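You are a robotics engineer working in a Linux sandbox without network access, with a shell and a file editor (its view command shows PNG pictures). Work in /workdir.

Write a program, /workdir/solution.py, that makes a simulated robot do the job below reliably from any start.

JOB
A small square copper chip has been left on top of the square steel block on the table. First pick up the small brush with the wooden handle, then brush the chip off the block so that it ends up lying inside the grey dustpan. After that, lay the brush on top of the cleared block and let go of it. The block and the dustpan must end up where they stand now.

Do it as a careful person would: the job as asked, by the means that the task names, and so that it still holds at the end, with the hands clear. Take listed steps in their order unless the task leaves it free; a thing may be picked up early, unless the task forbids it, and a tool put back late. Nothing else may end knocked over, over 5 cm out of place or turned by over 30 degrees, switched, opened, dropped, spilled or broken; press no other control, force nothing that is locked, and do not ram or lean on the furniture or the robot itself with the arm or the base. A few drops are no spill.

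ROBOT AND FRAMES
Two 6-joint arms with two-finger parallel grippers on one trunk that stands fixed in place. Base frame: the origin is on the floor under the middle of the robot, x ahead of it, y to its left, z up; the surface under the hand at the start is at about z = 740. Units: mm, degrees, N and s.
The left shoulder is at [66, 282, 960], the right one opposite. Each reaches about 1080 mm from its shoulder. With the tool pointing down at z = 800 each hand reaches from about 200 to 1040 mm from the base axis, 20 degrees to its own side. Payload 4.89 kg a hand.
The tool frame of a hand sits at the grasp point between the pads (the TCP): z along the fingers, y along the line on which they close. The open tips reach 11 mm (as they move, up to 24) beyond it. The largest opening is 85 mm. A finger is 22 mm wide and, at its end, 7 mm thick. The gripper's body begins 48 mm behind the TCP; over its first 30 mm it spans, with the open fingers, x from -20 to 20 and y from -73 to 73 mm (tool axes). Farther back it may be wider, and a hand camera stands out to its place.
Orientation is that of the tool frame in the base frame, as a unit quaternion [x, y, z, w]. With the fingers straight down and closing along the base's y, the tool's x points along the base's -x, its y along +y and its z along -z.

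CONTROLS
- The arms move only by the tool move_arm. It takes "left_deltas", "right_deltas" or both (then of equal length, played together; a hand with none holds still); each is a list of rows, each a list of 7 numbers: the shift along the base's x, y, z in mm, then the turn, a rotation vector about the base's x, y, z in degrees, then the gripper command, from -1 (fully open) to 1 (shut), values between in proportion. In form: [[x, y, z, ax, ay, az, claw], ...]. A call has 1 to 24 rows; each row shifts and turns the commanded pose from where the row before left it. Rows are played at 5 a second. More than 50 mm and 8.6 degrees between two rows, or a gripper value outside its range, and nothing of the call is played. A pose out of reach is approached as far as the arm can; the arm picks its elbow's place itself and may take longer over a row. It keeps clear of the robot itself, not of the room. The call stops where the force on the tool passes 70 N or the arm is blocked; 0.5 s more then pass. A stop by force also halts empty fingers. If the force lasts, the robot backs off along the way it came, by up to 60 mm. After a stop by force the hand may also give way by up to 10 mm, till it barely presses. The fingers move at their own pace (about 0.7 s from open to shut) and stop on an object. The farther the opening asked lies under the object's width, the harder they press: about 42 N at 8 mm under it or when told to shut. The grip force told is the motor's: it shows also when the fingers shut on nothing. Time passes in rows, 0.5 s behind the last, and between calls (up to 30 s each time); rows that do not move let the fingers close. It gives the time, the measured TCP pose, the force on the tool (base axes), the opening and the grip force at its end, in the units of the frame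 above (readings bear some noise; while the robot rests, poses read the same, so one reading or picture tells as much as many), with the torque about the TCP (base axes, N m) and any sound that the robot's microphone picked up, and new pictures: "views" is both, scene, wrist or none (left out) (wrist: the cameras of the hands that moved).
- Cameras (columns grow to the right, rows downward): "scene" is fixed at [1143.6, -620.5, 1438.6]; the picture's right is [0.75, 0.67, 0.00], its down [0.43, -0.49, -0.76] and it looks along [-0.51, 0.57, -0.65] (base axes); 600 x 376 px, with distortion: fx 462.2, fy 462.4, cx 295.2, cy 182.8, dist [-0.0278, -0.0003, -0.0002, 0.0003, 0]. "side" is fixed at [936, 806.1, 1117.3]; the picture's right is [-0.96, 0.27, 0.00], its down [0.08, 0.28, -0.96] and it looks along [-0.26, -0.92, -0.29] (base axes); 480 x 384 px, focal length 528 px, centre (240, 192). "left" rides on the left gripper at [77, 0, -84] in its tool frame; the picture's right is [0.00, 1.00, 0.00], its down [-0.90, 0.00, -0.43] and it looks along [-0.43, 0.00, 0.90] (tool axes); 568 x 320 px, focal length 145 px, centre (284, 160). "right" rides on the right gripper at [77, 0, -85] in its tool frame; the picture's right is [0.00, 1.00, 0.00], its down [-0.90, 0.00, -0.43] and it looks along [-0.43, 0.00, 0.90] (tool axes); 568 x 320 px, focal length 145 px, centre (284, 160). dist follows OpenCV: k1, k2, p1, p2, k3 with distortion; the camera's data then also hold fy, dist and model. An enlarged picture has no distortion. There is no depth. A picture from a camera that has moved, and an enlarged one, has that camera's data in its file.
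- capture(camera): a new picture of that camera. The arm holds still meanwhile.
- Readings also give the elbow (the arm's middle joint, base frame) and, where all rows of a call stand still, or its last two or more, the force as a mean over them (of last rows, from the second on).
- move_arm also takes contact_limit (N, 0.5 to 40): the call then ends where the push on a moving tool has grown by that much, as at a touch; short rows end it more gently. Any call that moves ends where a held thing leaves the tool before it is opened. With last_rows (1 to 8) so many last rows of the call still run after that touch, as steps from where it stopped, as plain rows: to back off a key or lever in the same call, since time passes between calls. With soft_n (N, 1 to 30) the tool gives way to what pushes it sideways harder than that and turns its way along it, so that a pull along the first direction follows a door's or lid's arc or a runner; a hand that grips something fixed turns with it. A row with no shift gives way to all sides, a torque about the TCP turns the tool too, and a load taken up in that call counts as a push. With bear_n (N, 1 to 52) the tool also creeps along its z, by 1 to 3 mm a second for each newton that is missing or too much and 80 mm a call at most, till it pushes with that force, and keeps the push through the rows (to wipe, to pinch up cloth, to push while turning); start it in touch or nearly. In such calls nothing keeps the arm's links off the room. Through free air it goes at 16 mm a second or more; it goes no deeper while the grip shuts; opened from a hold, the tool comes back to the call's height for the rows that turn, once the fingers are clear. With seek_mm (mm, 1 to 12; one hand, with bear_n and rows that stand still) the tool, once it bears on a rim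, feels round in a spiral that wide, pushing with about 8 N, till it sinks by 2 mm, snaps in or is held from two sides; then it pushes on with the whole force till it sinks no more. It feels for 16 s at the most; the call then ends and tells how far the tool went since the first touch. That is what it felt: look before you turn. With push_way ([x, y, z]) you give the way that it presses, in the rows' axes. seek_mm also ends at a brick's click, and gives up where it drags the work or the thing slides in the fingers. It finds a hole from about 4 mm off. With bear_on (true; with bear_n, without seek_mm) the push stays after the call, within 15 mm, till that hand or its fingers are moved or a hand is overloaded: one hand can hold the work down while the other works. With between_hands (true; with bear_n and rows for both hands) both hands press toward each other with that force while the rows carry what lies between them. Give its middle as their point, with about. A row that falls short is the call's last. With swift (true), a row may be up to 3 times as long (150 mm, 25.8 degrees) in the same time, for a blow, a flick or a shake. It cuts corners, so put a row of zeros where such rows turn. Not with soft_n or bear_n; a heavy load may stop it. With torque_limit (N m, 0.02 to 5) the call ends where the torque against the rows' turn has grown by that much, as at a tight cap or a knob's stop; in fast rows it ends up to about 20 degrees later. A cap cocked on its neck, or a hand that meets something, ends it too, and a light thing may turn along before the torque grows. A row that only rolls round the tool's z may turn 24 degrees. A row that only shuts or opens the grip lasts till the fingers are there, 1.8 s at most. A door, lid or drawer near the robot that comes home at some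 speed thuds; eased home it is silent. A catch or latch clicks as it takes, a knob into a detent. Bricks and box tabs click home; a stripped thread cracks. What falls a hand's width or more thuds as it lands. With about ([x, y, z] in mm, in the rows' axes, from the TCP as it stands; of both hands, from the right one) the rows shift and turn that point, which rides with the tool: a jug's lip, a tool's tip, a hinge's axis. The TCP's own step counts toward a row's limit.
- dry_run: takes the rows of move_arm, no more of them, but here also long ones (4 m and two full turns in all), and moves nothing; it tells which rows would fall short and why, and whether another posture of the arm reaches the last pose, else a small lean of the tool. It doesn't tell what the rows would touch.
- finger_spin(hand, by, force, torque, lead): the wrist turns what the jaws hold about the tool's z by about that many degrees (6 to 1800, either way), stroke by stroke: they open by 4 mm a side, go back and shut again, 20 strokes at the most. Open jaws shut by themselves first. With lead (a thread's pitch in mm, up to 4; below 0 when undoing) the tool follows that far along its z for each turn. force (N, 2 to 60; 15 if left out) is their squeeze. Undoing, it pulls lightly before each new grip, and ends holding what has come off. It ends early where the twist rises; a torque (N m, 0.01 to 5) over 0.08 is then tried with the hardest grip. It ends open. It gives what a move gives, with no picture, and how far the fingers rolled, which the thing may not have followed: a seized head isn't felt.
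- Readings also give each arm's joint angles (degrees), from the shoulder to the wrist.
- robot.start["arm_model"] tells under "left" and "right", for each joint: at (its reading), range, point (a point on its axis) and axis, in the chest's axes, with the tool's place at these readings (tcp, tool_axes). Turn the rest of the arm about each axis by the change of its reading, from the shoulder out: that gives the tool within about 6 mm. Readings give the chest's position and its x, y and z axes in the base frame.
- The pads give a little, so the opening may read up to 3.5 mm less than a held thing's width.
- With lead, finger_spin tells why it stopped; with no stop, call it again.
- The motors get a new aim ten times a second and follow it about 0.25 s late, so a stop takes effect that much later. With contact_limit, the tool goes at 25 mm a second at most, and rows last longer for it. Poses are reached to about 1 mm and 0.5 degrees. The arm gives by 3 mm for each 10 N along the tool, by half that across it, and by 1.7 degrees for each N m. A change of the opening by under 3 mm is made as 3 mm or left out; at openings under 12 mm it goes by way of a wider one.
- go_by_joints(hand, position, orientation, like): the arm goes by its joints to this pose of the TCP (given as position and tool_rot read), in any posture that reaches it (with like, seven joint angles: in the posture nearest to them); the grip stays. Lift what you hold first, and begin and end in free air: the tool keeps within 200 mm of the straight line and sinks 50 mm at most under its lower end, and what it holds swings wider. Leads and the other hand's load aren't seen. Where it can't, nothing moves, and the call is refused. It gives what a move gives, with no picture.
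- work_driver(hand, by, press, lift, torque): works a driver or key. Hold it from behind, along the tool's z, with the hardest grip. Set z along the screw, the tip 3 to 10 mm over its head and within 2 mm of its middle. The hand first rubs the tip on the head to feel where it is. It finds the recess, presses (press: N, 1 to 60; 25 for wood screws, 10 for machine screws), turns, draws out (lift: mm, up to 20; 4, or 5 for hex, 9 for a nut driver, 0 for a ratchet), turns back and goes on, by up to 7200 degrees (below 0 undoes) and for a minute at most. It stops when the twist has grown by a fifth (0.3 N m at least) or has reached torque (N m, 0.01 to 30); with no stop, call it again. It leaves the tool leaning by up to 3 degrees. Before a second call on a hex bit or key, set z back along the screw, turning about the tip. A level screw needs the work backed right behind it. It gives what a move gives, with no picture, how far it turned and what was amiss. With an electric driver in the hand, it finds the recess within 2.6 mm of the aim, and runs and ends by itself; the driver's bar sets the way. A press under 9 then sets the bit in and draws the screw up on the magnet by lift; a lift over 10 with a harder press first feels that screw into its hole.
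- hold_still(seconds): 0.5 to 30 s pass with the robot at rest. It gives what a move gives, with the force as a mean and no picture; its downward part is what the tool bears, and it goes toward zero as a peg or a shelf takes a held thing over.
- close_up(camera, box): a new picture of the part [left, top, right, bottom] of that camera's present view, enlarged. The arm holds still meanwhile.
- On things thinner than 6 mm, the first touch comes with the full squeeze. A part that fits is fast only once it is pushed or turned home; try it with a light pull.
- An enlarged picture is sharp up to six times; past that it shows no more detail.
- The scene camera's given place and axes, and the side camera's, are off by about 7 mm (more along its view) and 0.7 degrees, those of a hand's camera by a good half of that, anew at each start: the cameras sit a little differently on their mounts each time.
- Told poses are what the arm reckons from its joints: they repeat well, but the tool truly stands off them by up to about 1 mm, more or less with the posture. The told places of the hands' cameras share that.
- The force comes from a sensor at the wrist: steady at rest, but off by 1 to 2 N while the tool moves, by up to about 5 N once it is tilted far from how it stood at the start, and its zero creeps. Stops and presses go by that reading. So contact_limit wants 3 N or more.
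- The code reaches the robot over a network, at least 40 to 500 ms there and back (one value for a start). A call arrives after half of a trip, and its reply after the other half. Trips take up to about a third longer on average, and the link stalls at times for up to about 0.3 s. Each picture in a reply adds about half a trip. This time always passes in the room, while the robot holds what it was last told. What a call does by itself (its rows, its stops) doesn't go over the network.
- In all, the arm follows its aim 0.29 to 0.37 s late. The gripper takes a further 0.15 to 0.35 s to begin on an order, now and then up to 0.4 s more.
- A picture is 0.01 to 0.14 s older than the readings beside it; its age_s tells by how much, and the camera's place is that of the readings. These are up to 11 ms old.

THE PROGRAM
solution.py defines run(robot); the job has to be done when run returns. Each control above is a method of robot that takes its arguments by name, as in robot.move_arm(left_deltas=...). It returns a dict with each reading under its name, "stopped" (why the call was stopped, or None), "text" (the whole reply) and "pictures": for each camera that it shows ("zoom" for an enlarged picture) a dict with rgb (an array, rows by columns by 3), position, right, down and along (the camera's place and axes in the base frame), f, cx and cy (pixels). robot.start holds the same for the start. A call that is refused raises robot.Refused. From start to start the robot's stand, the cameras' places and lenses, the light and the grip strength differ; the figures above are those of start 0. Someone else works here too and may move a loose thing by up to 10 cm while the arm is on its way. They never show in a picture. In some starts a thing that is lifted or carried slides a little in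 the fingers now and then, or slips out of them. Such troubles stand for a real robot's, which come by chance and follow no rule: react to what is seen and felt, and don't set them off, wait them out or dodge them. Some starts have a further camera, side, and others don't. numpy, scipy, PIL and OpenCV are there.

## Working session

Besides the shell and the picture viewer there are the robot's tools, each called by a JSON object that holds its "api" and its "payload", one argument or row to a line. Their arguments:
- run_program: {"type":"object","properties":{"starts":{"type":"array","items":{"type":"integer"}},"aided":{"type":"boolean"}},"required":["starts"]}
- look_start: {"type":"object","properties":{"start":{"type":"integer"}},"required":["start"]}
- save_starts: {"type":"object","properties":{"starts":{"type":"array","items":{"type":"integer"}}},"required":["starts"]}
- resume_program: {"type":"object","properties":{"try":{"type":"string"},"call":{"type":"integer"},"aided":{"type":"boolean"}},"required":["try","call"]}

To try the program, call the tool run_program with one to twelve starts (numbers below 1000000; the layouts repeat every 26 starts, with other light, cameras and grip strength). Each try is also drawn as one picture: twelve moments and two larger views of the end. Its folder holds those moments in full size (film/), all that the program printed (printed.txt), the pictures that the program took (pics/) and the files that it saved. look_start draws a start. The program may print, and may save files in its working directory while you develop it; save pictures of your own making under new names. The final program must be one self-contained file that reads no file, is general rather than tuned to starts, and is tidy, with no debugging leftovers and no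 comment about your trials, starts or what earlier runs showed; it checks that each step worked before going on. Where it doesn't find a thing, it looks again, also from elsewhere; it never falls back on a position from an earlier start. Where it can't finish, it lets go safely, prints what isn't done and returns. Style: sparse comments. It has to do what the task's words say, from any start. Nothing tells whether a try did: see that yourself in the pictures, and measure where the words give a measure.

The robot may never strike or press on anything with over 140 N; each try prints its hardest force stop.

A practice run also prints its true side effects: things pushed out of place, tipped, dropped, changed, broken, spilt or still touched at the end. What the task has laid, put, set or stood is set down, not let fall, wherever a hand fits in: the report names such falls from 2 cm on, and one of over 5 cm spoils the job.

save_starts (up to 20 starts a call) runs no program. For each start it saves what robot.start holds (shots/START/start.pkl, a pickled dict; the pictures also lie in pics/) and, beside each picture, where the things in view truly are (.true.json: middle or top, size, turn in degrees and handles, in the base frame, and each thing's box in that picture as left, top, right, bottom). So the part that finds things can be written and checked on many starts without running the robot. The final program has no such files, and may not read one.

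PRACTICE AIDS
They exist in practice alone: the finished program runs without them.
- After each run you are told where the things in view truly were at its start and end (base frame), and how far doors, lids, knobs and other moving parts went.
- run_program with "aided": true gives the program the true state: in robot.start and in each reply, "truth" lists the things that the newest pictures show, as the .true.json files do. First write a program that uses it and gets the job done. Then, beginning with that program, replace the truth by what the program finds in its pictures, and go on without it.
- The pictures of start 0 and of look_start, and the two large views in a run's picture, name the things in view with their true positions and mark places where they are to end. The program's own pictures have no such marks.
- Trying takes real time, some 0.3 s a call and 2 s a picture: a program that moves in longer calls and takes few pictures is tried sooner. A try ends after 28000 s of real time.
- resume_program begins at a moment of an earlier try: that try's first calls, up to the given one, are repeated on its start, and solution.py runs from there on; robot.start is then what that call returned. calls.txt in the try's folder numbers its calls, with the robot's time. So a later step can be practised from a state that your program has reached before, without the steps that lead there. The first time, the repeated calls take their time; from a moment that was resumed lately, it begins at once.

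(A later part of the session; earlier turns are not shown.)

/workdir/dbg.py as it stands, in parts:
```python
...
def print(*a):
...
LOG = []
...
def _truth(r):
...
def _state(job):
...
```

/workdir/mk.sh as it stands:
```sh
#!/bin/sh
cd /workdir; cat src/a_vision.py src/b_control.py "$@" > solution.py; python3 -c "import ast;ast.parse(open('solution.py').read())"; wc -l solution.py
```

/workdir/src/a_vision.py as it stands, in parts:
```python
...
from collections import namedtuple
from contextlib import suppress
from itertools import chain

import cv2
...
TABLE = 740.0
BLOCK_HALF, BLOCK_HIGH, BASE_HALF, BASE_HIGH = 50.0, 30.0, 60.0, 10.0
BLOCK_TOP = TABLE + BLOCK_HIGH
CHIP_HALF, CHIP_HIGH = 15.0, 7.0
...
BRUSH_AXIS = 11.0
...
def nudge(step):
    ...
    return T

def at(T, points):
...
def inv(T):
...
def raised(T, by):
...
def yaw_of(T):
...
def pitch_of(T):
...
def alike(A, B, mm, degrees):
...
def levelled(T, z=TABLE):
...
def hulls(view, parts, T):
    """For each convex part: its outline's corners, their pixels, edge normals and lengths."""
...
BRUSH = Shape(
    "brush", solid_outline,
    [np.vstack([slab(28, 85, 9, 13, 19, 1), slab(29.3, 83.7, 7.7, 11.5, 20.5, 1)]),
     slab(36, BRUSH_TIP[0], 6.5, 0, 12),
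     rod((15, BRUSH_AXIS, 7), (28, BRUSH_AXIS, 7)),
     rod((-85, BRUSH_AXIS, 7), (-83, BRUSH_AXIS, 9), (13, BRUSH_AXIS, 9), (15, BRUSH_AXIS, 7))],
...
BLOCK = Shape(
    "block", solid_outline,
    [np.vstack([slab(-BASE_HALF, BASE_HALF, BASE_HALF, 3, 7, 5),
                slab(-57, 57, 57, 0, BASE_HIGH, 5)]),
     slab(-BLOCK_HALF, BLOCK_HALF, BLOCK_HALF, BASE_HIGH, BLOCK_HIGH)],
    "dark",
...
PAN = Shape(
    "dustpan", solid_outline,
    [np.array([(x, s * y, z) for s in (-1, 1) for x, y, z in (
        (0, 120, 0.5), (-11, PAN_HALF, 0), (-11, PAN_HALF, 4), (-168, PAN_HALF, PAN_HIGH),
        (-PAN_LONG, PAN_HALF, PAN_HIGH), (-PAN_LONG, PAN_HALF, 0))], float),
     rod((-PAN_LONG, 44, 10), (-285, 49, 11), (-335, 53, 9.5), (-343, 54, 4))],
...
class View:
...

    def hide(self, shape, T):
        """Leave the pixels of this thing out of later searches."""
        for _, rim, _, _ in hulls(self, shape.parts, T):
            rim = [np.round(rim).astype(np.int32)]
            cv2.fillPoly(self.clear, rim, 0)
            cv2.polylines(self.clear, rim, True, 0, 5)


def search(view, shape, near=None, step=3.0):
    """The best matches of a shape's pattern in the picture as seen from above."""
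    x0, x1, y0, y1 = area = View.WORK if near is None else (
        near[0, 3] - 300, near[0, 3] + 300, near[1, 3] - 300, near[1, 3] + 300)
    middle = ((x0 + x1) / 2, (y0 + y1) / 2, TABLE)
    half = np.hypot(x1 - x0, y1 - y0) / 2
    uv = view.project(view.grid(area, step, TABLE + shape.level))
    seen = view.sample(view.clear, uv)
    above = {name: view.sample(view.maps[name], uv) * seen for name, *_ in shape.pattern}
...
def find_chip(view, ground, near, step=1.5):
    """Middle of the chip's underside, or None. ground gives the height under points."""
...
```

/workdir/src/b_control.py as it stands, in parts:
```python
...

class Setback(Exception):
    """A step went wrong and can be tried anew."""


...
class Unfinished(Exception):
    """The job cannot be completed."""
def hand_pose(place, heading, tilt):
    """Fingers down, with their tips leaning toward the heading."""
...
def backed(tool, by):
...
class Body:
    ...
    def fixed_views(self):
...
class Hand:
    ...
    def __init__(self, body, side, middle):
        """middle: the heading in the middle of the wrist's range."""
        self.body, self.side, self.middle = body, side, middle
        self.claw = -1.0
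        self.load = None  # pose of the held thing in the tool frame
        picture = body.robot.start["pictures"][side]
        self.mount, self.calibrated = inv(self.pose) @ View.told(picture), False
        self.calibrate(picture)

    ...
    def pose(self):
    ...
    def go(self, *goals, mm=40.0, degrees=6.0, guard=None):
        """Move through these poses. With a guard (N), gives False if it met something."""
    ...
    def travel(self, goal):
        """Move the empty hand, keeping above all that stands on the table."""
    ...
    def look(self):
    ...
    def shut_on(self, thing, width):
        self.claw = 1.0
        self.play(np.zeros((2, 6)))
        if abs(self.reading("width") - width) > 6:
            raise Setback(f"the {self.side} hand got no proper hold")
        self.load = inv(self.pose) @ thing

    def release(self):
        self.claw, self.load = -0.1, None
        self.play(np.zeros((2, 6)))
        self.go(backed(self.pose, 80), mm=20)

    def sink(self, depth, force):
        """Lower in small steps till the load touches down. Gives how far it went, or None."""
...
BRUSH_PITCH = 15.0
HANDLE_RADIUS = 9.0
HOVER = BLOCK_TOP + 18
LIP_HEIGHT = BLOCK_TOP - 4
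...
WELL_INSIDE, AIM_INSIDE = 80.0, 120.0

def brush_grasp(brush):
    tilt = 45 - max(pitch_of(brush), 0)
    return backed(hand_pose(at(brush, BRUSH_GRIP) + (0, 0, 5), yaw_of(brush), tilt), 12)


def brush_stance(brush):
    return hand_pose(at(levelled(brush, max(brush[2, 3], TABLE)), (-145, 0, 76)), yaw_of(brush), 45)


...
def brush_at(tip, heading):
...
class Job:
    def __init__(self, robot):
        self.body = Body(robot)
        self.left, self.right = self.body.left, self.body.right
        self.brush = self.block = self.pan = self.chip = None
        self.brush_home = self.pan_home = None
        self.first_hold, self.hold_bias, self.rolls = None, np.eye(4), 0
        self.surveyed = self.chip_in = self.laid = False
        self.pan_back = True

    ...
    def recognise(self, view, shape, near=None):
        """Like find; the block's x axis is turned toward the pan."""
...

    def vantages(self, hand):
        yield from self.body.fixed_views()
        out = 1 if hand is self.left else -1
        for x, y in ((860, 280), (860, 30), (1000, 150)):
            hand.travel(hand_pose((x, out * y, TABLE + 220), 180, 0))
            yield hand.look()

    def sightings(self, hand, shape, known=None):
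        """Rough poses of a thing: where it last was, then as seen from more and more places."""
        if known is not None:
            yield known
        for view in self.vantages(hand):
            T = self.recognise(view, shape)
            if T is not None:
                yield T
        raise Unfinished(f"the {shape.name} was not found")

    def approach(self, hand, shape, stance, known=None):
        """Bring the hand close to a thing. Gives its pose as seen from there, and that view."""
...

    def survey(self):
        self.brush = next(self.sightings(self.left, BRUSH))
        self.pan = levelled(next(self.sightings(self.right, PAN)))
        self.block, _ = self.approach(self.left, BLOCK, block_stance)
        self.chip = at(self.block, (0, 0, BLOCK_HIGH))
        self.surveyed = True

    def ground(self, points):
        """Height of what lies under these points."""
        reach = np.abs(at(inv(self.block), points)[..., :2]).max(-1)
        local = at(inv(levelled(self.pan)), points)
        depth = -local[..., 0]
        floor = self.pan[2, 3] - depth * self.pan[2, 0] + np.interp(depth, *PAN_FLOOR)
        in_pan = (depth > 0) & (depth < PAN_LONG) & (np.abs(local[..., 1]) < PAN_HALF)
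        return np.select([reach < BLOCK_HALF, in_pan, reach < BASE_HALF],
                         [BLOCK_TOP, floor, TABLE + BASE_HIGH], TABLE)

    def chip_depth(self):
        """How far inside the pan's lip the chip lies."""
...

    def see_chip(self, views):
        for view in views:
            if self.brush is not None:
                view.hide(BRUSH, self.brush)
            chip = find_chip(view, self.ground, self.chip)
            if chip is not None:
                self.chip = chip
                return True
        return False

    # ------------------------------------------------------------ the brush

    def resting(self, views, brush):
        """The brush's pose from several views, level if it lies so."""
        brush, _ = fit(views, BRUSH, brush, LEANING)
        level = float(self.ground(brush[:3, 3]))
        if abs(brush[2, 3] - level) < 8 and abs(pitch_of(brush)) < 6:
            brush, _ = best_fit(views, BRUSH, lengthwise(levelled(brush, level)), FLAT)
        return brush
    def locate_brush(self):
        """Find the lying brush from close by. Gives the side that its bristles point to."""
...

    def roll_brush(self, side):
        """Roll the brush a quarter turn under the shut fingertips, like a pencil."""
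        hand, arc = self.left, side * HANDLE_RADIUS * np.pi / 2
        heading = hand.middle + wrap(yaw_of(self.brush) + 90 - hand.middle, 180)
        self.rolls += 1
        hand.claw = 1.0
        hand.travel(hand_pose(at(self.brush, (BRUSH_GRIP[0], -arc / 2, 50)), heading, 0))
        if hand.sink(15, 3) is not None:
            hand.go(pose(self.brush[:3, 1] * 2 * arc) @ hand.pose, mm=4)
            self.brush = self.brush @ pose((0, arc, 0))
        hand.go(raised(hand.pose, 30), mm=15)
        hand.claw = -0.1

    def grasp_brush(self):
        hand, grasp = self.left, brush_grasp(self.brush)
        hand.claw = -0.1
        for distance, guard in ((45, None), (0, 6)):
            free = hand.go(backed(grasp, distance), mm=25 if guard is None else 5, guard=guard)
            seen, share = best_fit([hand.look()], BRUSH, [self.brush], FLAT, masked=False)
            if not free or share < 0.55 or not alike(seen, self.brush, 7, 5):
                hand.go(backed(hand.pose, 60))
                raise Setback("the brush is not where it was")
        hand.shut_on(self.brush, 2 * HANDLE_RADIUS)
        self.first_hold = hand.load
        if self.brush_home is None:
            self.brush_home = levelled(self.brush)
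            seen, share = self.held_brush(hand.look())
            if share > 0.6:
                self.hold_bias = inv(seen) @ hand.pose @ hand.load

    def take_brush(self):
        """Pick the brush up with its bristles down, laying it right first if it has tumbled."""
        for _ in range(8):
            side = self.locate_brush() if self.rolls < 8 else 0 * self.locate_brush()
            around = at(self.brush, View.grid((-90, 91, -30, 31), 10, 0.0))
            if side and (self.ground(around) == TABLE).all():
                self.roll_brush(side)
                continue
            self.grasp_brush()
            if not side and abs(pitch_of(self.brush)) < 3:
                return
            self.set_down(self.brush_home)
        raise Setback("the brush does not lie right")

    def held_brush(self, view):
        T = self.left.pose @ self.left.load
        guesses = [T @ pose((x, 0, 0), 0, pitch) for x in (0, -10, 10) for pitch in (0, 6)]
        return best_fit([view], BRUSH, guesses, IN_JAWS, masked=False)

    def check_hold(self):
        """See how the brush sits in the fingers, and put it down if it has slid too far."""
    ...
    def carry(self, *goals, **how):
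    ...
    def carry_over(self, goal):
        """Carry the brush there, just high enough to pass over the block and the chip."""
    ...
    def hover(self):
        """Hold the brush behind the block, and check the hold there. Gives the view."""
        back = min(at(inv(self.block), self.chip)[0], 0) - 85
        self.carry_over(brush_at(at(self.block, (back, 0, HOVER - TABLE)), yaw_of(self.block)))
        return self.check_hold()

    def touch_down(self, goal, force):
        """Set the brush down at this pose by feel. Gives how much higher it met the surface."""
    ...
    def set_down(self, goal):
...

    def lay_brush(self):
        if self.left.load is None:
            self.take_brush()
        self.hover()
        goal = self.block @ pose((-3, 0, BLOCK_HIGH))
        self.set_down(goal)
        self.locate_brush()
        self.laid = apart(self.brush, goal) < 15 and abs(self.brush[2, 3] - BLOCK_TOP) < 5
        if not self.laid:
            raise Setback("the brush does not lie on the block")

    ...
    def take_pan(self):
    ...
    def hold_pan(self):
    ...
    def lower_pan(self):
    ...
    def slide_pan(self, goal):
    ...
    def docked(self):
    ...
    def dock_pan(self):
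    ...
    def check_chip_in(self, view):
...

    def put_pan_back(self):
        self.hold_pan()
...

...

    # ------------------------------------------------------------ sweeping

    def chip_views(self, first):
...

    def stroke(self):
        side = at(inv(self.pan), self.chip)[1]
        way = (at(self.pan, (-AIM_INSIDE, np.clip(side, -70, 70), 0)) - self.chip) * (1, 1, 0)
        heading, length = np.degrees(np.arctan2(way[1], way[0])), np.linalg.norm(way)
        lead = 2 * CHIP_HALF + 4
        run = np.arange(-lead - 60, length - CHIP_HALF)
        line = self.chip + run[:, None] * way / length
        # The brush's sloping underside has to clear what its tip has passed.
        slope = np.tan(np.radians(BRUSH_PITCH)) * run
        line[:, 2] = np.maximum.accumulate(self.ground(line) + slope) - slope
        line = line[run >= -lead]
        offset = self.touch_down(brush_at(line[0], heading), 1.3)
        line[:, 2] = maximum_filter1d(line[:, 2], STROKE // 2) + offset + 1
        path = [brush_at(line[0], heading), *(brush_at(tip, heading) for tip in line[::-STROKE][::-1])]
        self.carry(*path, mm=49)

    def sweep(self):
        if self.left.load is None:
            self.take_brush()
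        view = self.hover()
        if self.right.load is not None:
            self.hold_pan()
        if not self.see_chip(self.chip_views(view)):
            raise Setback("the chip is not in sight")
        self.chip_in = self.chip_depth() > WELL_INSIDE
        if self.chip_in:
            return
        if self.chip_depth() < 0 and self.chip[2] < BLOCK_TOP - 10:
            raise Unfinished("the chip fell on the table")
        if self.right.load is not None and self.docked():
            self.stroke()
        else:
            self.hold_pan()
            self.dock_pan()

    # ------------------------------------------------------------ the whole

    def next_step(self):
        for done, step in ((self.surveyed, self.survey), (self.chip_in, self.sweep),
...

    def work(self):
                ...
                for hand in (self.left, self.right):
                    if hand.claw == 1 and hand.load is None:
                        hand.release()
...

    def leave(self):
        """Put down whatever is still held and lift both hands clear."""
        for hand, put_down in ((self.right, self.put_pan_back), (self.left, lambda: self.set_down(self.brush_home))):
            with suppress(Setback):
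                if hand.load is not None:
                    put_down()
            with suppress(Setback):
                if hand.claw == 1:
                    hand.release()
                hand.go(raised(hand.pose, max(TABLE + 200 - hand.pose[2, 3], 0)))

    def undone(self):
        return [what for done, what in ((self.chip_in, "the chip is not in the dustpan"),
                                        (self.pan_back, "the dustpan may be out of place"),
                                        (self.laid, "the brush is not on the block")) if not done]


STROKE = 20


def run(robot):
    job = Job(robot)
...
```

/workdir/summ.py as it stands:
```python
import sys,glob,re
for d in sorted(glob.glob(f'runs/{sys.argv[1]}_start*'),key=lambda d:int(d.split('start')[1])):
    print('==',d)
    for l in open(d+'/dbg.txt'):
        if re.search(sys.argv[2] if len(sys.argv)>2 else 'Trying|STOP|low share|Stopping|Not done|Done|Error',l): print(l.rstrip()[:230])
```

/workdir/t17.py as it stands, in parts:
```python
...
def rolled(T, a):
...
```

```bash
cd /workdir && cp src/b_control.py src/b_control.v1 && python3 - <<'EOF'
s=open('src/b_control.py').read()
a=s.index('    def roll_brush'); b=s.index('    def grasp_brush')
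s=s[:a]+s[b:]
a=s.index('    def take_brush'); b=s.index('    def held_brush')
s=s[:a]+'''    def turn_brush(self, side):
        """Give the held brush a quarter turn: the right hand takes it over and lays it down."""
        left, right, away = self.left, self.right, self.right.pose
        spot = pose(self.block[:3, 3] + HANDOVER_SPOT, 25 * side - 90)
        self.carry_over(raised(spot, 45))
        self.carry(rolled(raised(spot, 45), -45 * side))
        upright = rolled(self.brush, 90 * side)
        grasp = upright @ hand_pose((66, 0, 29), 180, 25)
        right.claw = AJAR
        try:
            right.travel(backed(grasp, 50))
            if not right.go(grasp, mm=5, guard=6):
                raise Setback("the right hand did not get round the brush")
            right.shut_on(upright, BRUSH_WIDE)
            left.release()
            right.go(raised(spot, 7) @ inv(right.load), mm=10)
            right.sink(22, 4.5)
        finally:
            self.brush = spot
            right.release()
            right.travel(away)
            if left.load is not None:
                self.set_down(spot)

    def take_brush(self):
        """Pick the brush up with its bristles down, laying it right first if it has tumbled."""
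        for _ in range(6):
            side = self.locate_brush()
            leaning = abs(pitch_of(self.brush)) > 3
            turn = side and not leaning and self.turns_left > 0
            if turn and self.right.load is not None:
                self.put_pan_back()
            self.grasp_brush()
            if leaning:
                self.set_down(self.brush_home)
            elif turn:
                self.turns_left -= 1
                self.turn_brush(side)
            else:
                return
        raise Setback("the brush does not lie right")

'''+s[b:]
s=s.replace('self.first_hold, self.hold_bias, self.rolls = None, np.eye(4), 0','self.first_hold, self.hold_bias, self.turns_left = None, np.eye(4), 6')
s=s.replace('HANDLE_RADIUS = 9.0\n','BRUSH_WIDE = 19.0\nHANDOVER_SPOT = (-100.0, 160.0, 0.0)  # from the block, where both hands reach\nSTROKE = 20\n').replace('2 * HANDLE_RADIUS','BRUSH_WIDE')
s=s.replace('STROKE = 20\n\n\ndef run','def run')
s=s.replace('def brush_grasp(brush):','''def rolled(brush, angle):
    axis = pose((0, 0, BRUSH_AXIS))
    return brush @ axis @ nudge([0, 0, 0, angle, 0, 0]) @ inv(axis)


def brush_grasp(brush):''')
s=s.replace('class Setback(Exception):','OPEN, AJAR, SHUT = -1.0, -0.1, 1.0\n\n\nclass Setback(Exception):')
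s=s.replace('self.claw = -1.0','self.claw = OPEN').replace('self.claw = 1.0','self.claw = SHUT').replace('self.claw, self.load = -0.1, None','self.claw, self.load = AJAR, None').replace('hand.claw = -0.1','hand.claw = AJAR').replace('hand.claw == 1','hand.claw == SHUT')
open('src/b_control.py','w').write(s)
d=open('dbg.py').read().replace('roll_brush','turn_brush'); open('dbg.py','w').write(d)
EOF
cat > x4.py <<'EOF'

# test: turn the brush k quarter turns away from upright, then let take_brush right it
def run(robot):
    _truth(robot.start)
    job = Job(robot)
    job.survey()
    try:
        for sides in ([1], [-1], [1, 1]):
            for s in sides:
                for attempt in range(3):
                    try:
                        job.locate_brush(); job.grasp_brush(); job.turn_brush(s); break
                    except Setback as e:
                        print('setback', e)
                        if job.left.claw == SHUT and job.left.load is None: job.left.release()
            job.turns_left = 6
            print('TUMBLED', sides, _state(job))
            try:
                job.take_brush(); print('TAKEN', job.turns_left, _state(job)); job.set_down(job.brush_home)
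            except Setback as e:
                print('setback', e)
                if job.left.claw == SHUT and job.left.load is None: job.left.release()
    finally: pickle.dump(LOG, open('log.pkl', 'wb'))
EOF
./mk.sh dbg.py x4.py
```

```text
1158 solution.py
```

{"api": "run_program", "payload": {
  "starts": [0,1,2],
  "aided": true
}}

```text
start 0: the program ran to its end; ended at 542 s after 337 calls; force stops 0; side effects: none; picture: runs/021_start0/film.png
truly, at the start (base frame, mm): brass brush middle [780.0, 185.0, 750.0], turned -180.0 degrees; copper offcut middle [800.0, -30.0, 773.0], turned 90.0 degrees; dustpan top [900.0, -270.0, 745.0], turned 90.0 degrees; steel bench block middle [800.0, -30.0, 755.0], turned 90.0 degrees; dustpan middle [900.0, -308.0, 772.0], turned 90.0 degrees
truly, at the end (base frame, mm): brass brush middle [780.0, 186.0, 750.0], turned 179.0 degrees; copper offcut middle [800.0, -30.0, 773.0], turned 90.0 degrees; dustpan top [900.0, -270.0, 745.0], turned 90.0 degrees; steel bench block middle [800.0, -30.0, 755.0], turned 90.0 degrees; plastic chair middle [940.0, 236.0, 403.0], turned -1.0 degrees; dustpan middle [900.0, -308.0, 772.0], turned 90.0 degrees
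TUMBLED [1] brush [-1.4  1.6  1.3] p0/90 | block [-0.4  1.6] y0.0 | pan [-13.   15.2   0. ] lip 740.0/740.0 | chip [-0.4  1.6  0.5] true in -106,100 z773
TAKEN 5 brush [ 1.1  2.1 -0.7] p0/0 | block [-0.4  1.6] y0.0 | pan [-13.   15.2   0. ] lip 740.0/740.0 | chip [-0.4  1.6  0.5] true in -106,100 z773
TUMBLED [-1] brush [1.6 2.6 1.3] p0/90 | block [-0.4  1.6] y0.0 | pan [-13.   15.2   0. ] lip 740.0/740.0 | chip [-0.4  1.6  0.5] true in -106,100 z773
TAKEN 5 brush [-0.4  0.3 -0.7] p0/0 | block [-0.4  1.6] y0.0 | pan [-13.   15.2   0. ] lip 740.0/740.0 | chip [-0.4  1.6  0.5] true in -106,100 z773
TUMBLED [1, 1] brush [-0.4  3.6  0.3] p0/180 | block [-0.4  1.6] y0.0 | pan [-13.   15.2   0. ] lip 740.0/740.0 | chip [-0.4  1.6  0.5] true in -106,100 z773
TAKEN 4 brush [-0.1  1.7 -0.7] p0/0 | block [-0.4  1.6] y0.0 | pan [-13.   15.2   0. ] lip 740.0/740.0 | chip [-0.4  1.6  0.5] true in -106,100 z773

start 1: the program ran to its end; ended at 570 s after 342 calls; force stops 0; side effects: none; picture: runs/021_start1/film.png
truly, at the start (base frame, mm): brass brush middle [780.0, 285.0, 750.0], turned -180.0 degrees; copper offcut middle [800.0, 70.0, 773.0], turned 90.0 degrees; dustpan top [900.0, -170.0, 745.0], turned 90.0 degrees; steel bench block middle [800.0, 70.0, 755.0], turned 90.0 degrees; dustpan middle [900.0, -208.0, 772.0], turned 90.0 degrees
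truly, at the end (base frame, mm): brass brush middle [781.0, 285.0, 750.0], turned 180.0 degrees; copper offcut middle [800.0, 70.0, 773.0], turned 90.0 degrees; dustpan top [900.0, -170.0, 745.0], turned 90.0 degrees; steel bench block middle [800.0, 70.0, 755.0], turned 90.0 degrees; plastic chair middle [940.0, 336.0, 403.0], turned -1.0 degrees; dustpan middle [900.0, -208.0, 772.0], turned 90.0 degrees
TUMBLED [1] brush [-0.5  0.8  1.3] p0/90 | block [0.5 0.8] y0.2 | pan [ 9.3 20.4  0. ] lip 740.0/740.0 | chip [0.5 0.8 0.5] true in -106,100 z773
TAKEN 5 brush [ 0.6  1.7 -0.7] p-0/0 | block [0.5 0.8] y0.2 | pan [ 9.3 20.4  0. ] lip 740.0/740.0 | chip [0.5 0.8 0.5] true in -106,100 z773
TUMBLED [-1] brush [0.5 1.8 1.3] p0/90 | block [0.5 0.8] y0.2 | pan [ 9.3 20.4  0. ] lip 740.0/740.0 | chip [0.5 0.8 0.5] true in -106,100 z773
TAKEN 5 brush [ 0.2 -0.3 -0.7] p0/0 | block [0.5 0.8] y0.2 | pan [ 9.3 20.4  0. ] lip 740.0/740.0 | chip [0.5 0.8 0.5] true in -106,100 z773
TUMBLED [1, 1] brush [-0.5  2.8  0.3] p0/180 | block [0.5 0.8] y0.2 | pan [ 9.3 20.4  0. ] lip 740.0/740.0 | chip [0.5 0.8 0.5] true in -106,100 z773
TAKEN 4 brush [-0.8  0.7 -0.7] p-0/0 | block [0.5 0.8] y0.2 | pan [ 9.3 20.4  0. ] lip 740.0/740.0 | chip [0.5 0.8 0.5] true in -106,100 z773

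start 2: the program ran to its end; ended at 603 s after 343 calls; force stops 0; side effects: none; picture: runs/021_start2/film.png
truly, at the start (base frame, mm): brass brush middle [780.0, 235.0, 750.0], turned -180.0 degrees; copper offcut middle [800.0, 20.0, 773.0], turned 90.0 degrees; dustpan top [900.0, -220.0, 745.0], turned 90.0 degrees; steel bench block middle [800.0, 20.0, 755.0], turned 90.0 degrees; dustpan middle [900.0, -258.0, 772.0], turned 90.0 degrees
truly, at the end (base frame, mm): brass brush middle [780.0, 235.0, 750.0], turned 180.0 degrees; copper offcut middle [800.0, 20.0, 773.0], turned 90.0 degrees; dustpan top [900.0, -220.0, 745.0], turned 90.0 degrees; steel bench block middle [800.0, 20.0, 755.0], turned 90.0 degrees; plastic chair middle [940.0, 286.0, 403.0], turned -1.0 degrees; dustpan middle [900.0, -258.0, 772.0], turned 90.0 degrees
TUMBLED [1] brush [-1.2  3.   1.3] p0/90 | block [-0.2  2. ] y0.0 | pan [9.2 8.3 0. ] lip 740.0/740.0 | chip [-0.2  2.   0.5] true in -106,100 z773
TAKEN 5 brush [ 0.9  2.4 -0.7] p0/0 | block [-0.2  2. ] y0.0 | pan [9.2 8.3 0. ] lip 740.0/740.0 | chip [-0.2  2.   0.5] true in -106,100 z773
TUMBLED [-1] brush [1.8 2.  1.3] p0/90 | block [-0.2  2. ] y0.0 | pan [9.2 8.3 0. ] lip 740.0/740.0 | chip [-0.2  2.   0.5] true in -106,100 z773
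TAKEN 5 brush [-1.9  1.9 -0.7] p0/0 | block [-0.2  2. ] y0.0 | pan [9.2 8.3 0. ] lip 740.0/740.0 | chip [-0.2  2.   0.5] true in -106,100 z773
TUMBLED [1, 1] brush [-1.2  3.   0.3] p0/180 | block [-0.2  2. ] y0.0 | pan [9.2 8.3 0. ] lip 740.0/740.0 | chip [-0.2  2.   0.5] true in -106,100 z773
TAKEN 4 brush [ 1.5  2.8 -0.7] p0/0 | block [-0.2  2. ] y0.0 | pan [9.2 8.3 0. ] lip 740.0/740.0 | chip [-0.2  2.   0.5] true in -106,100 z773
```

View /workdir/runs/021_start1/film.png

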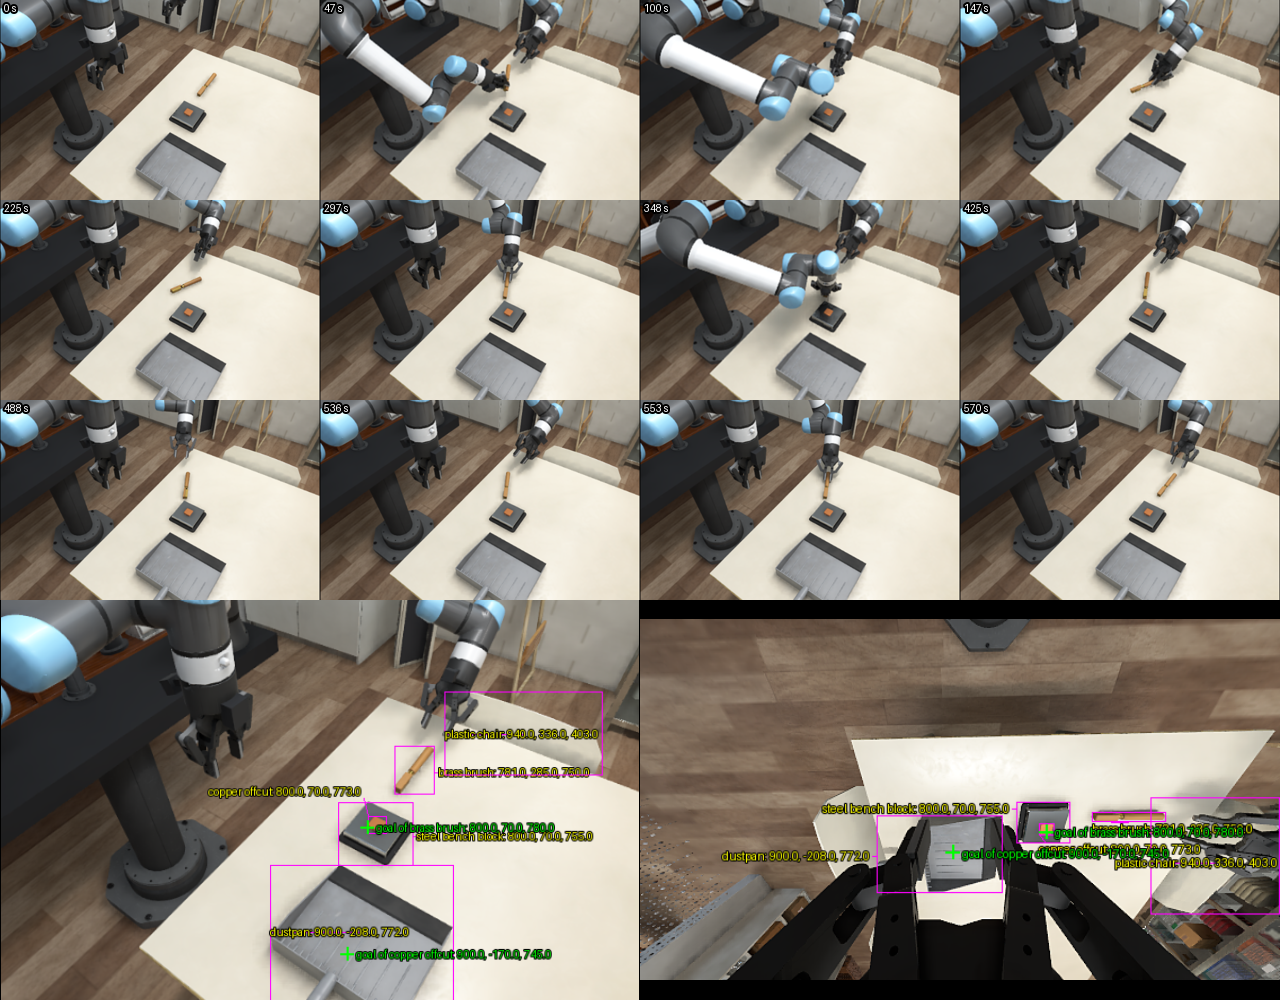

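```bash
cd /workdir && python3 summ.py 021 'STOP|setback|sink' | cut -c1-200 | head -30
```

```text
== runs/021_start0
     sink 0.0:0.00/0.0/0.00 -2.6:0.37/0.3/-0.03 -3.7:0.11/-0.2/-0.03 -4.9:-0.01/-0.1/-0.01 -6.0:0.03/0.0/0.02 -8.3:-0.08/-0.3/0.03 -8.5:1.69/1.8/0.02 -8.5:4.74/4.6/-0.04 grip 41.6
     sink 0.0:0.00/0.0/0.00 -2.5:-0.01/-0.3/-0.01 -3.5:-0.12/-0.3/-0.01 -4.9:-0.07/-0.3/-0.07 -6.4:-0.13/-0.2/-0.07 -7.9:0.63/0.4/0.09 -7.9:4.37/4.0/-0.07 -7.9:6.40/6.7/-0.22 grip 41.9
     sink 0.0:0.00/0.0/0.00 -1.5:0.41/0.6/0.06 -2.5:-0.13/-0.1/0.00 -5.0:0.26/0.3/0.01 -6.2:0.64/0.7/0.08 -6.8:2.04/1.1/0.00 -6.8:5.68/4.1/0.03 grip 41.4
     sink 0.0:0.00/0.0/0.00 -2.3:-0.16/0.0/-0.07 -3.5:-0.06/0.1/-0.03 -5.2:-0.23/-0.2/-0.01 -6.4:-0.27/-0.2/-0.01 -8.2:-0.31/-0.2/0.00 -9.6:-0.14/0.0/-0.01 -9.7:2.26/2.4/-0.02 -9.7:6.40/7.8/-0.16 grip
     sink 0.0:0.00/0.0/0.00 -1.6:0.22/0.0/-0.01 -2.6:0.16/0.1/0.02 -5.1:0.34/0.3/-0.01 -6.3:0.27/0.1/0.01 -7.5:0.32/0.3/-0.01 -7.6:2.36/3.4/-0.03 -7.6:6.89/6.9/-0.09 grip 42.5
     sink 0.0:0.00/0.0/0.00 -0.9:0.36/0.4/-0.02 -3.2:0.16/0.1/-0.07 -4.3:0.42/0.4/-0.01 -5.8:0.42/0.5/0.00 -6.7:1.88/3.5/0.01 -6.8:6.18/7.4/0.14 grip 42.1
     sink 0.0:0.00/0.0/0.00 -1.0:0.04/0.0/-0.04 -3.2:0.18/0.3/-0.05 -4.4:0.02/0.1/-0.09 -5.5:0.07/0.1/-0.07 -6.6:-0.05/-0.1/-0.07 -9.1:0.04/0.1/-0.04 -9.2:2.27/2.4/-0.05 -9.2:4.71/4.8/-0.05 grip 41.4
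     sink 0.0:0.00/0.0/0.00 -2.4:-0.11/-0.2/-0.01 -3.4:-0.32/-0.3/-0.01 -4.9:-0.17/-0.1/-0.01 -5.9:-0.03/-0.1/0.02 -7.5:1.54/1.8/0.10 -7.9:3.84/3.9/0.17 -8.1:6.11/6.6/0.05 grip 42.0
     sink 0.0:0.00/0.0/0.00 -2.3:-0.06/0.0/0.04 -3.6:-0.04/0.0/0.01 -4.8:-0.26/-0.2/0.02 -6.1:-0.46/-0.5/0.02 -8.1:-0.29/-0.2/0.07 -8.5:1.70/1.8/0.37 -8.5:4.28/4.9/-0.22 -8.3:8.39/8.5/-0.19 grip 41.6
     sink 0.0:0.00/0.0/0.00 -1.1:-0.33/-0.4/0.03 -3.4:-0.25/-0.4/0.02 -4.8:-0.28/-0.1/0.02 -5.9:-0.20/-0.2/0.00 -7.0:-0.15/-0.2/0.00 -7.7:2.47/2.4/-0.04 -7.8:5.55/5.6/-0.13 grip 41.9
     sink 0.0:0.00/0.0/0.00 -1.8:-0.15/-0.2/0.06 -2.7:-0.33/-0.3/0.02 -4.8:0.09/-0.2/0.00 -6.2:0.14/0.1/0.06 -6.9:1.25/1.0/-0.02 -6.9:5.68/7.1/0.31 grip 41.7
== runs/021_start1
     sink 0.0:0.00/0.0/0.00 -1.2:0.25/0.3/0.01 -3.2:0.19/0.5/0.01 -4.4:0.20/0.1/0.00 -5.5:0.37/0.7/0.06 -7.7:0.11/0.0/0.05 -8.8:0.06/0.0/0.03 -9.8:0.47/0.6/0.02 -9.8:4.05/4.0/-0.04 -9.9:5.97/6.2/-0.11
     sink 0.0:0.00/0.0/0.00 -1.3:0.01/-0.2/0.02 -3.5:-0.02/0.1/0.00 -4.7:0.27/0.5/-0.08 -5.6:-0.01/0.0/-0.04 -6.7:1.35/2.4/-0.06 -6.8:4.56/5.3/-0.11 grip 28.5
     sink 0.0:0.00/0.0/0.00 -2.0:0.05/0.2/0.05 -3.0:0.48/0.2/0.08 -3.9:0.23/0.3/0.04 -6.1:0.45/0.6/0.10 -6.9:2.05/2.7/0.05 -7.0:6.43/5.6/-0.08 grip 28.4
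     sink 0.0:0.00/0.0/0.00 -2.2:0.00/-0.1/0.06 -3.6:0.06/0.3/0.03 -4.5:0.00/0.2/0.01 -6.9:0.17/0.5/-0.01 -8.0:0.09/0.6/-0.01 -9.4:0.02/0.4/-0.05 -9.9:2.69/2.9/-0.09 -9.9:5.30/5.5/-0.16 grip 28.3
     sink 0.0:0.00/0.0/0.00 -1.3:0.18/0.4/-0.02 -3.1:0.31/0.5/0.02 -4.4:0.39/0.3/-0.05 -6.1:0.29/0.6/-0.04 -6.5:1.36/1.6/-0.03 -6.6:4.33/4.8/0.13 -6.6:7.60/7.3/0.14 grip 28.7
     sink 0.0:0.00/0.0/0.00 -1.1:0.17/-0.1/0.03 -3.3:-0.05/0.0/0.03 -4.3:-0.12/-0.4/0.05 -5.2:0.24/0.0/0.09 -6.6:2.39/1.9/-0.04 -6.6:5.94/6.3/0.10 grip 28.9
     sink 0.0:0.00/0.0/0.00 -1.5:-0.16/-0.2/0.04 -2.8:0.07/-0.1/0.07 -4.3:-0.27/-0.3/0.04 -6.5:-0.15/0.0/0.01 -7.6:-0.46/-0.2/0.03 -8.7:-0.14/-0.3/-0.01 -8.7:3.48/3.5/-0.06 -8.8:5.42/5.4/-0.09 grip 29
     sink 0.0:0.00/0.0/0.00 -1.2:-0.21/-0.4/0.05 -2.5:0.15/0.0/0.05 -4.7:0.40/0.6/0.04 -5.7:0.49/0.5/0.03 -7.4:0.53/0.5/0.14 -7.6:2.73/3.0/0.16 -8.3:4.28/4.2/0.23 -8.3:6.72/6.7/0.10 grip 28.7
     sink 0.0:0.00/0.0/0.00 -1.2:0.12/0.2/-0.01 -2.7:0.14/0.2/0.03 -4.0:0.31/0.4/0.00 -5.4:0.32/0.5/-0.03 -7.3:0.14/0.3/-0.05 -8.8:0.27/0.4/-0.02 -8.8:2.49/3.0/-0.02 -8.9:6.36/6.8/-0.07 grip 29.2
     sink 0.0:0.00/0.0/0.00 -1.0:0.00/0.1/0.01 -2.3:-0.17/-0.3/0.11 -4.1:-0.04/0.2/0.02 -5.5:-0.27/-0.3/0.05 -6.6:-0.19/-0.2/0.07 -8.3:1.64/1.4/0.17 -8.1:4.07/3.9/0.04 -8.2:5.72/5.4/0.27 grip 28.5
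     sink 0.0:0.00/0.0/0.00 -2.2:-0.46/-0.7/-0.08 -3.4:-0.55/-0.7/-0.10 -4.7:-0.71/-0.9/-0.09 -6.7:-0.23/-0.4/-0.02 -7.2:1.57/1.4/-0.27 -7.1:5.74/5.6/-0.18 grip 29.0
== runs/021_start2
     sink 0.0:0.00/0.0/0.00 -1.1:0.37/0.3/0.03 -3.4:0.52/0.0/0.07 -4.5:0.32/0.4/0.08 -5.8:0.17/-0.1/0.02 -7.9:0.09/0.0/0.06 -8.8:0.88/1.0/0.16 -8.8:4.37/3.8/0.14 -8.5:6.50/6.8/-0.07 grip 39.4
     sink 0.0:0.00/0.0/0.00 -2.6:0.21/0.3/0.02 -3.8:-0.15/-0.2/0.05 -4.7:0.30/0.5/0.07 -7.0:0.49/0.6/0.05 -8.1:0.50/0.6/0.07 -8.1:2.86/3.3/0.00 -8.4:6.22/6.6/0.02 grip 39.3
     sink 0.0:0.00/0.0/0.00 -1.4:0.43/0.6/0.13 -2.8:-0.34/-0.4/0.04 -4.6:0.01/0.1/0.04 -5.9:0.07/0.2/0.03 -6.7:0.95/1.2/0.00 -6.8:5.35/6.3/-0.52 grip 39.9
     sink 0.0:0.00/0.0/0.00 -1.1:0.42/0.6/-0.03 -3.1:0.28/0.6/-0.11 -4.3:0.40/0.6/-0.14 -5.4:0.88/1.1/-0.20 -7.8:0.05/0.3/-0.12 -8.9:0.21/0.2/-0.11 -8.9:2.50/3.1/-0.09 -9.0:6.32/6.5/-0.08 grip 39.6
     sink 0.0:0.00/0.0/0.00 -1.9:0.45/0.4/-0.01 -3.0:0.78/0.8/-0.04 -4.9:0.41/0.0/0.04 -6.2:0.23/0.2/0.00 -7.2:0.79/0.9/-0.07 -8.2:2.30/3.2/-0.10 -8.2:5.37/5.6/-0.28 grip 39.9
```

```bash
cd /workdir && python3 - <<'EOF'
s=open('src/a_vision.py').read()
a=s.index('    def hide(self'); b=s.index('def search(')
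s=s[:a]+'''    def without(self, shape, T):
        """This view with the pixels of a thing left out of searches."""
        view = copy(self)
        view.clear = self.clear.copy()
        for _, rim, _, _ in hulls(self, shape.parts, T):
            rim = [np.round(rim).astype(np.int32)]
            cv2.fillPoly(view.clear, rim, 0)
            cv2.polylines(view.clear, rim, True, 0, 5)
        return view


'''+s[b:]
s=s.replace('from contextlib import suppress\n','from contextlib import suppress\nfrom copy import copy\n')
open('src/a_vision.py','w').write(s)

s=open('src/b_control.py').read()
def rep(old,new):
    global s
    assert s.count(old)==1,(old,s.count(old))
    s=s.replace(old,new)
def between(a,b,new):
    global s
    i=s.index(a); j=s.index(b,i); s=s[:i]+new+s[j:]
between('    def vantages','    def sightings','''    def vantages(self, hand):
        yield from self.body.fixed_views()
        out = 1 if hand is self.left else -1
        for x, y, heading in ((840, 280, 180), (780, 50, 180), (800, 200, -90)):
            with suppress(Blocked):
                hand.travel(hand_pose((x, out * y, TABLE + 220), out * heading, 0))
            yield hand.look()

''')
between('    def survey','    def ground','''    def survey(self):
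        """With empty hands, find everything; the block and the chip from close by."""
        self.free_right_hand()
        self.free_left_hand()
        self.brush = next(self.sightings(self.left, BRUSH, self.brush))
        self.pan = levelled(next(self.sightings(self.right, PAN, self.pan)))
        self.block, view = self.approach(self.left, BLOCK, block_stance, self.block)
        self.chip = at(self.block, (0, 0, BLOCK_HIGH))
        if not self.see_chip(chain([view], self.vantages(self.left))):
            raise Unfinished("the chip was not found")
        self.surveyed = True

''')
between('    def see_chip','    # ------------------------------------------------------------ the brush','''    def see_chip(self, views):
        for view in views:
            chip = find_chip(view.without(BRUSH, self.brush), self.ground, self.chip)
            if chip is not None:
                self.chip = chip
                return True
        return False

    def check_block(self, view):
        view = view.without(BRUSH, self.brush).without(PAN, self.pan)
        block = self.recognise(view, BLOCK, self.block)
        if block is not None and not alike(block, self.block, 8, 5):
            self.block = block
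            raise Setback("the block is not where it was")

''')
rep('''            if turn and self.right.load is not None:
                self.put_pan_back()
''','''            if turn:
                self.free_right_hand()
''')
rep('''        """Hold the brush behind the block, and check the hold there. Gives the view."""''','''        """Hold the brush behind the block and check both. Gives the view from there."""''')
rep('''        return self.check_hold()
''','''        view = self.check_hold()
        self.check_block(view)
        return view
''')
rep('''            if left.load is not None:
                self.set_down(spot)
''','''            self.free_left_hand()
''')
rep('''    def lay_brush(self):''','''    def free_left_hand(self):
        if self.left.load is not None:
            self.set_down(self.brush_home)

    def lay_brush(self):''')
rep('''        self.set_down(self.brush_home)
        raise Setback("the brush slid''','''        self.free_left_hand()
        raise Setback("the brush slid''')
rep('''            if leaning:
                self.set_down(self.brush_home)''','''            if leaning:
                self.free_left_hand()''')
between('    def put_pan_back','    # ------------------------------------------------------------ sweeping','''    def free_right_hand(self):
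        if self.right.load is None:
            return
        self.hold_pan()
        for _ in range(4):
            self.slide_pan(self.pan_home)
            if alike(self.pan, self.pan_home, 2.5, 1):
                break
        self.lower_pan()
        self.right.release()

    def pan_in_place(self):
        return self.pan_home is None or alike(self.pan, self.pan_home, 10, 3)

    def return_pan(self):
        if self.right.load is None:
            self.take_pan()
        self.free_right_hand()
        pan, view = self.approach(self.right, PAN, pan_stance, self.pan)
        self.pan = levelled(pan)
        self.pan_back = self.pan_in_place()
        self.check_chip_in(view)
        if not self.pan_back:
            raise Setback("the dustpan is not back in its place")

''')
between('    def stroke','    # ------------------------------------------------------------ the whole','''    def stroke(self):
        """Brush the chip into the pan, with the tip just over whatever lies under it."""
        side = np.clip(at(inv(self.pan), self.chip)[1], -70, 70)
        way = (at(self.pan, (-AIM_INSIDE, side, 0)) - self.chip) * (1, 1, 0)
        heading, length = np.degrees(np.arctan2(way[1], way[0])), np.linalg.norm(way)
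        lead = 2 * CHIP_HALF + 4
        run = np.arange(-lead - 60, length - CHIP_HALF)
        line = self.chip + run[:, None] * way / length
        # The brush's sloping underside has to clear what its tip has passed.
        slope = np.tan(np.radians(BRUSH_PITCH)) * run
        line[:, 2] = np.maximum.accumulate(self.ground(line) + slope) - slope
        line = line[run >= -lead]
        offset = self.touch_down(brush_at(line[0], heading), 1.3)
        line[:, 2] = maximum_filter1d(line[:, 2], STROKE_STEP // 2) + offset + 1
        tips = [line[0], *line[::-STROKE_STEP][::-1]]
        self.carry(*(brush_at(tip, heading) for tip in tips), mm=49)

    def sweep(self):
        if self.left.load is None:
            self.take_brush()
        view = self.hover()
        if self.right.load is not None:
            self.hold_pan()
        if not self.see_chip(self.chip_views(view)):
            self.surveyed = False
            raise Setback("the chip is not in sight")
        self.chip_in = self.chip_depth() > WELL_INSIDE
        if self.chip_in:
            return
        if self.chip_depth() < 0 and self.chip[2] < BLOCK_TOP - 10:
            raise Unfinished("the chip lies on the table")
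        if self.right.load is not None and self.docked():
            self.stroke()
        else:
            self.hold_pan()
            self.dock_pan()

''')
between('    def leave','def run(','''    def leave(self):
        """Put down whatever is still held and lift both hands clear."""
        for hand, free in ((self.right, self.free_right_hand), (self.left, self.free_left_hand)):
            with suppress(Setback):
                free()
            with suppress(Setback):
                if hand.claw == SHUT:
                    hand.release()
            with suppress(Setback):
                hand.go(raised(hand.pose, max(TABLE + 200 - hand.pose[2, 3], 0)))

    def undone(self):
        return [what for done, what in ((self.chip_in, "the chip is not in the dustpan"),
                                        (self.pan_in_place(), "the dustpan is out of place"),
                                        (self.laid, "the brush is not on the block")) if not done]


''')
rep('STROKE = 20','STROKE_STEP = 20')
rep('''    return hand_pose(at(levelled(brush, max(brush[2, 3], TABLE)), (-145, 0, 76)), yaw_of(brush), 45)''','''    level = levelled(brush, max(brush[2, 3], TABLE))
    return hand_pose(at(level, (-145, 0, 76)), yaw_of(brush), 45)''')
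open('src/b_control.py','w').write(s)
EOF
./mk.sh dbg.py; awk 'length>100{print FILENAME": "FNR}' src/*.py; python3 -m pyflakes solution.py 2>&1 | head
```

```text
1165 solution.py
python3.13: No module named pyflakes
```

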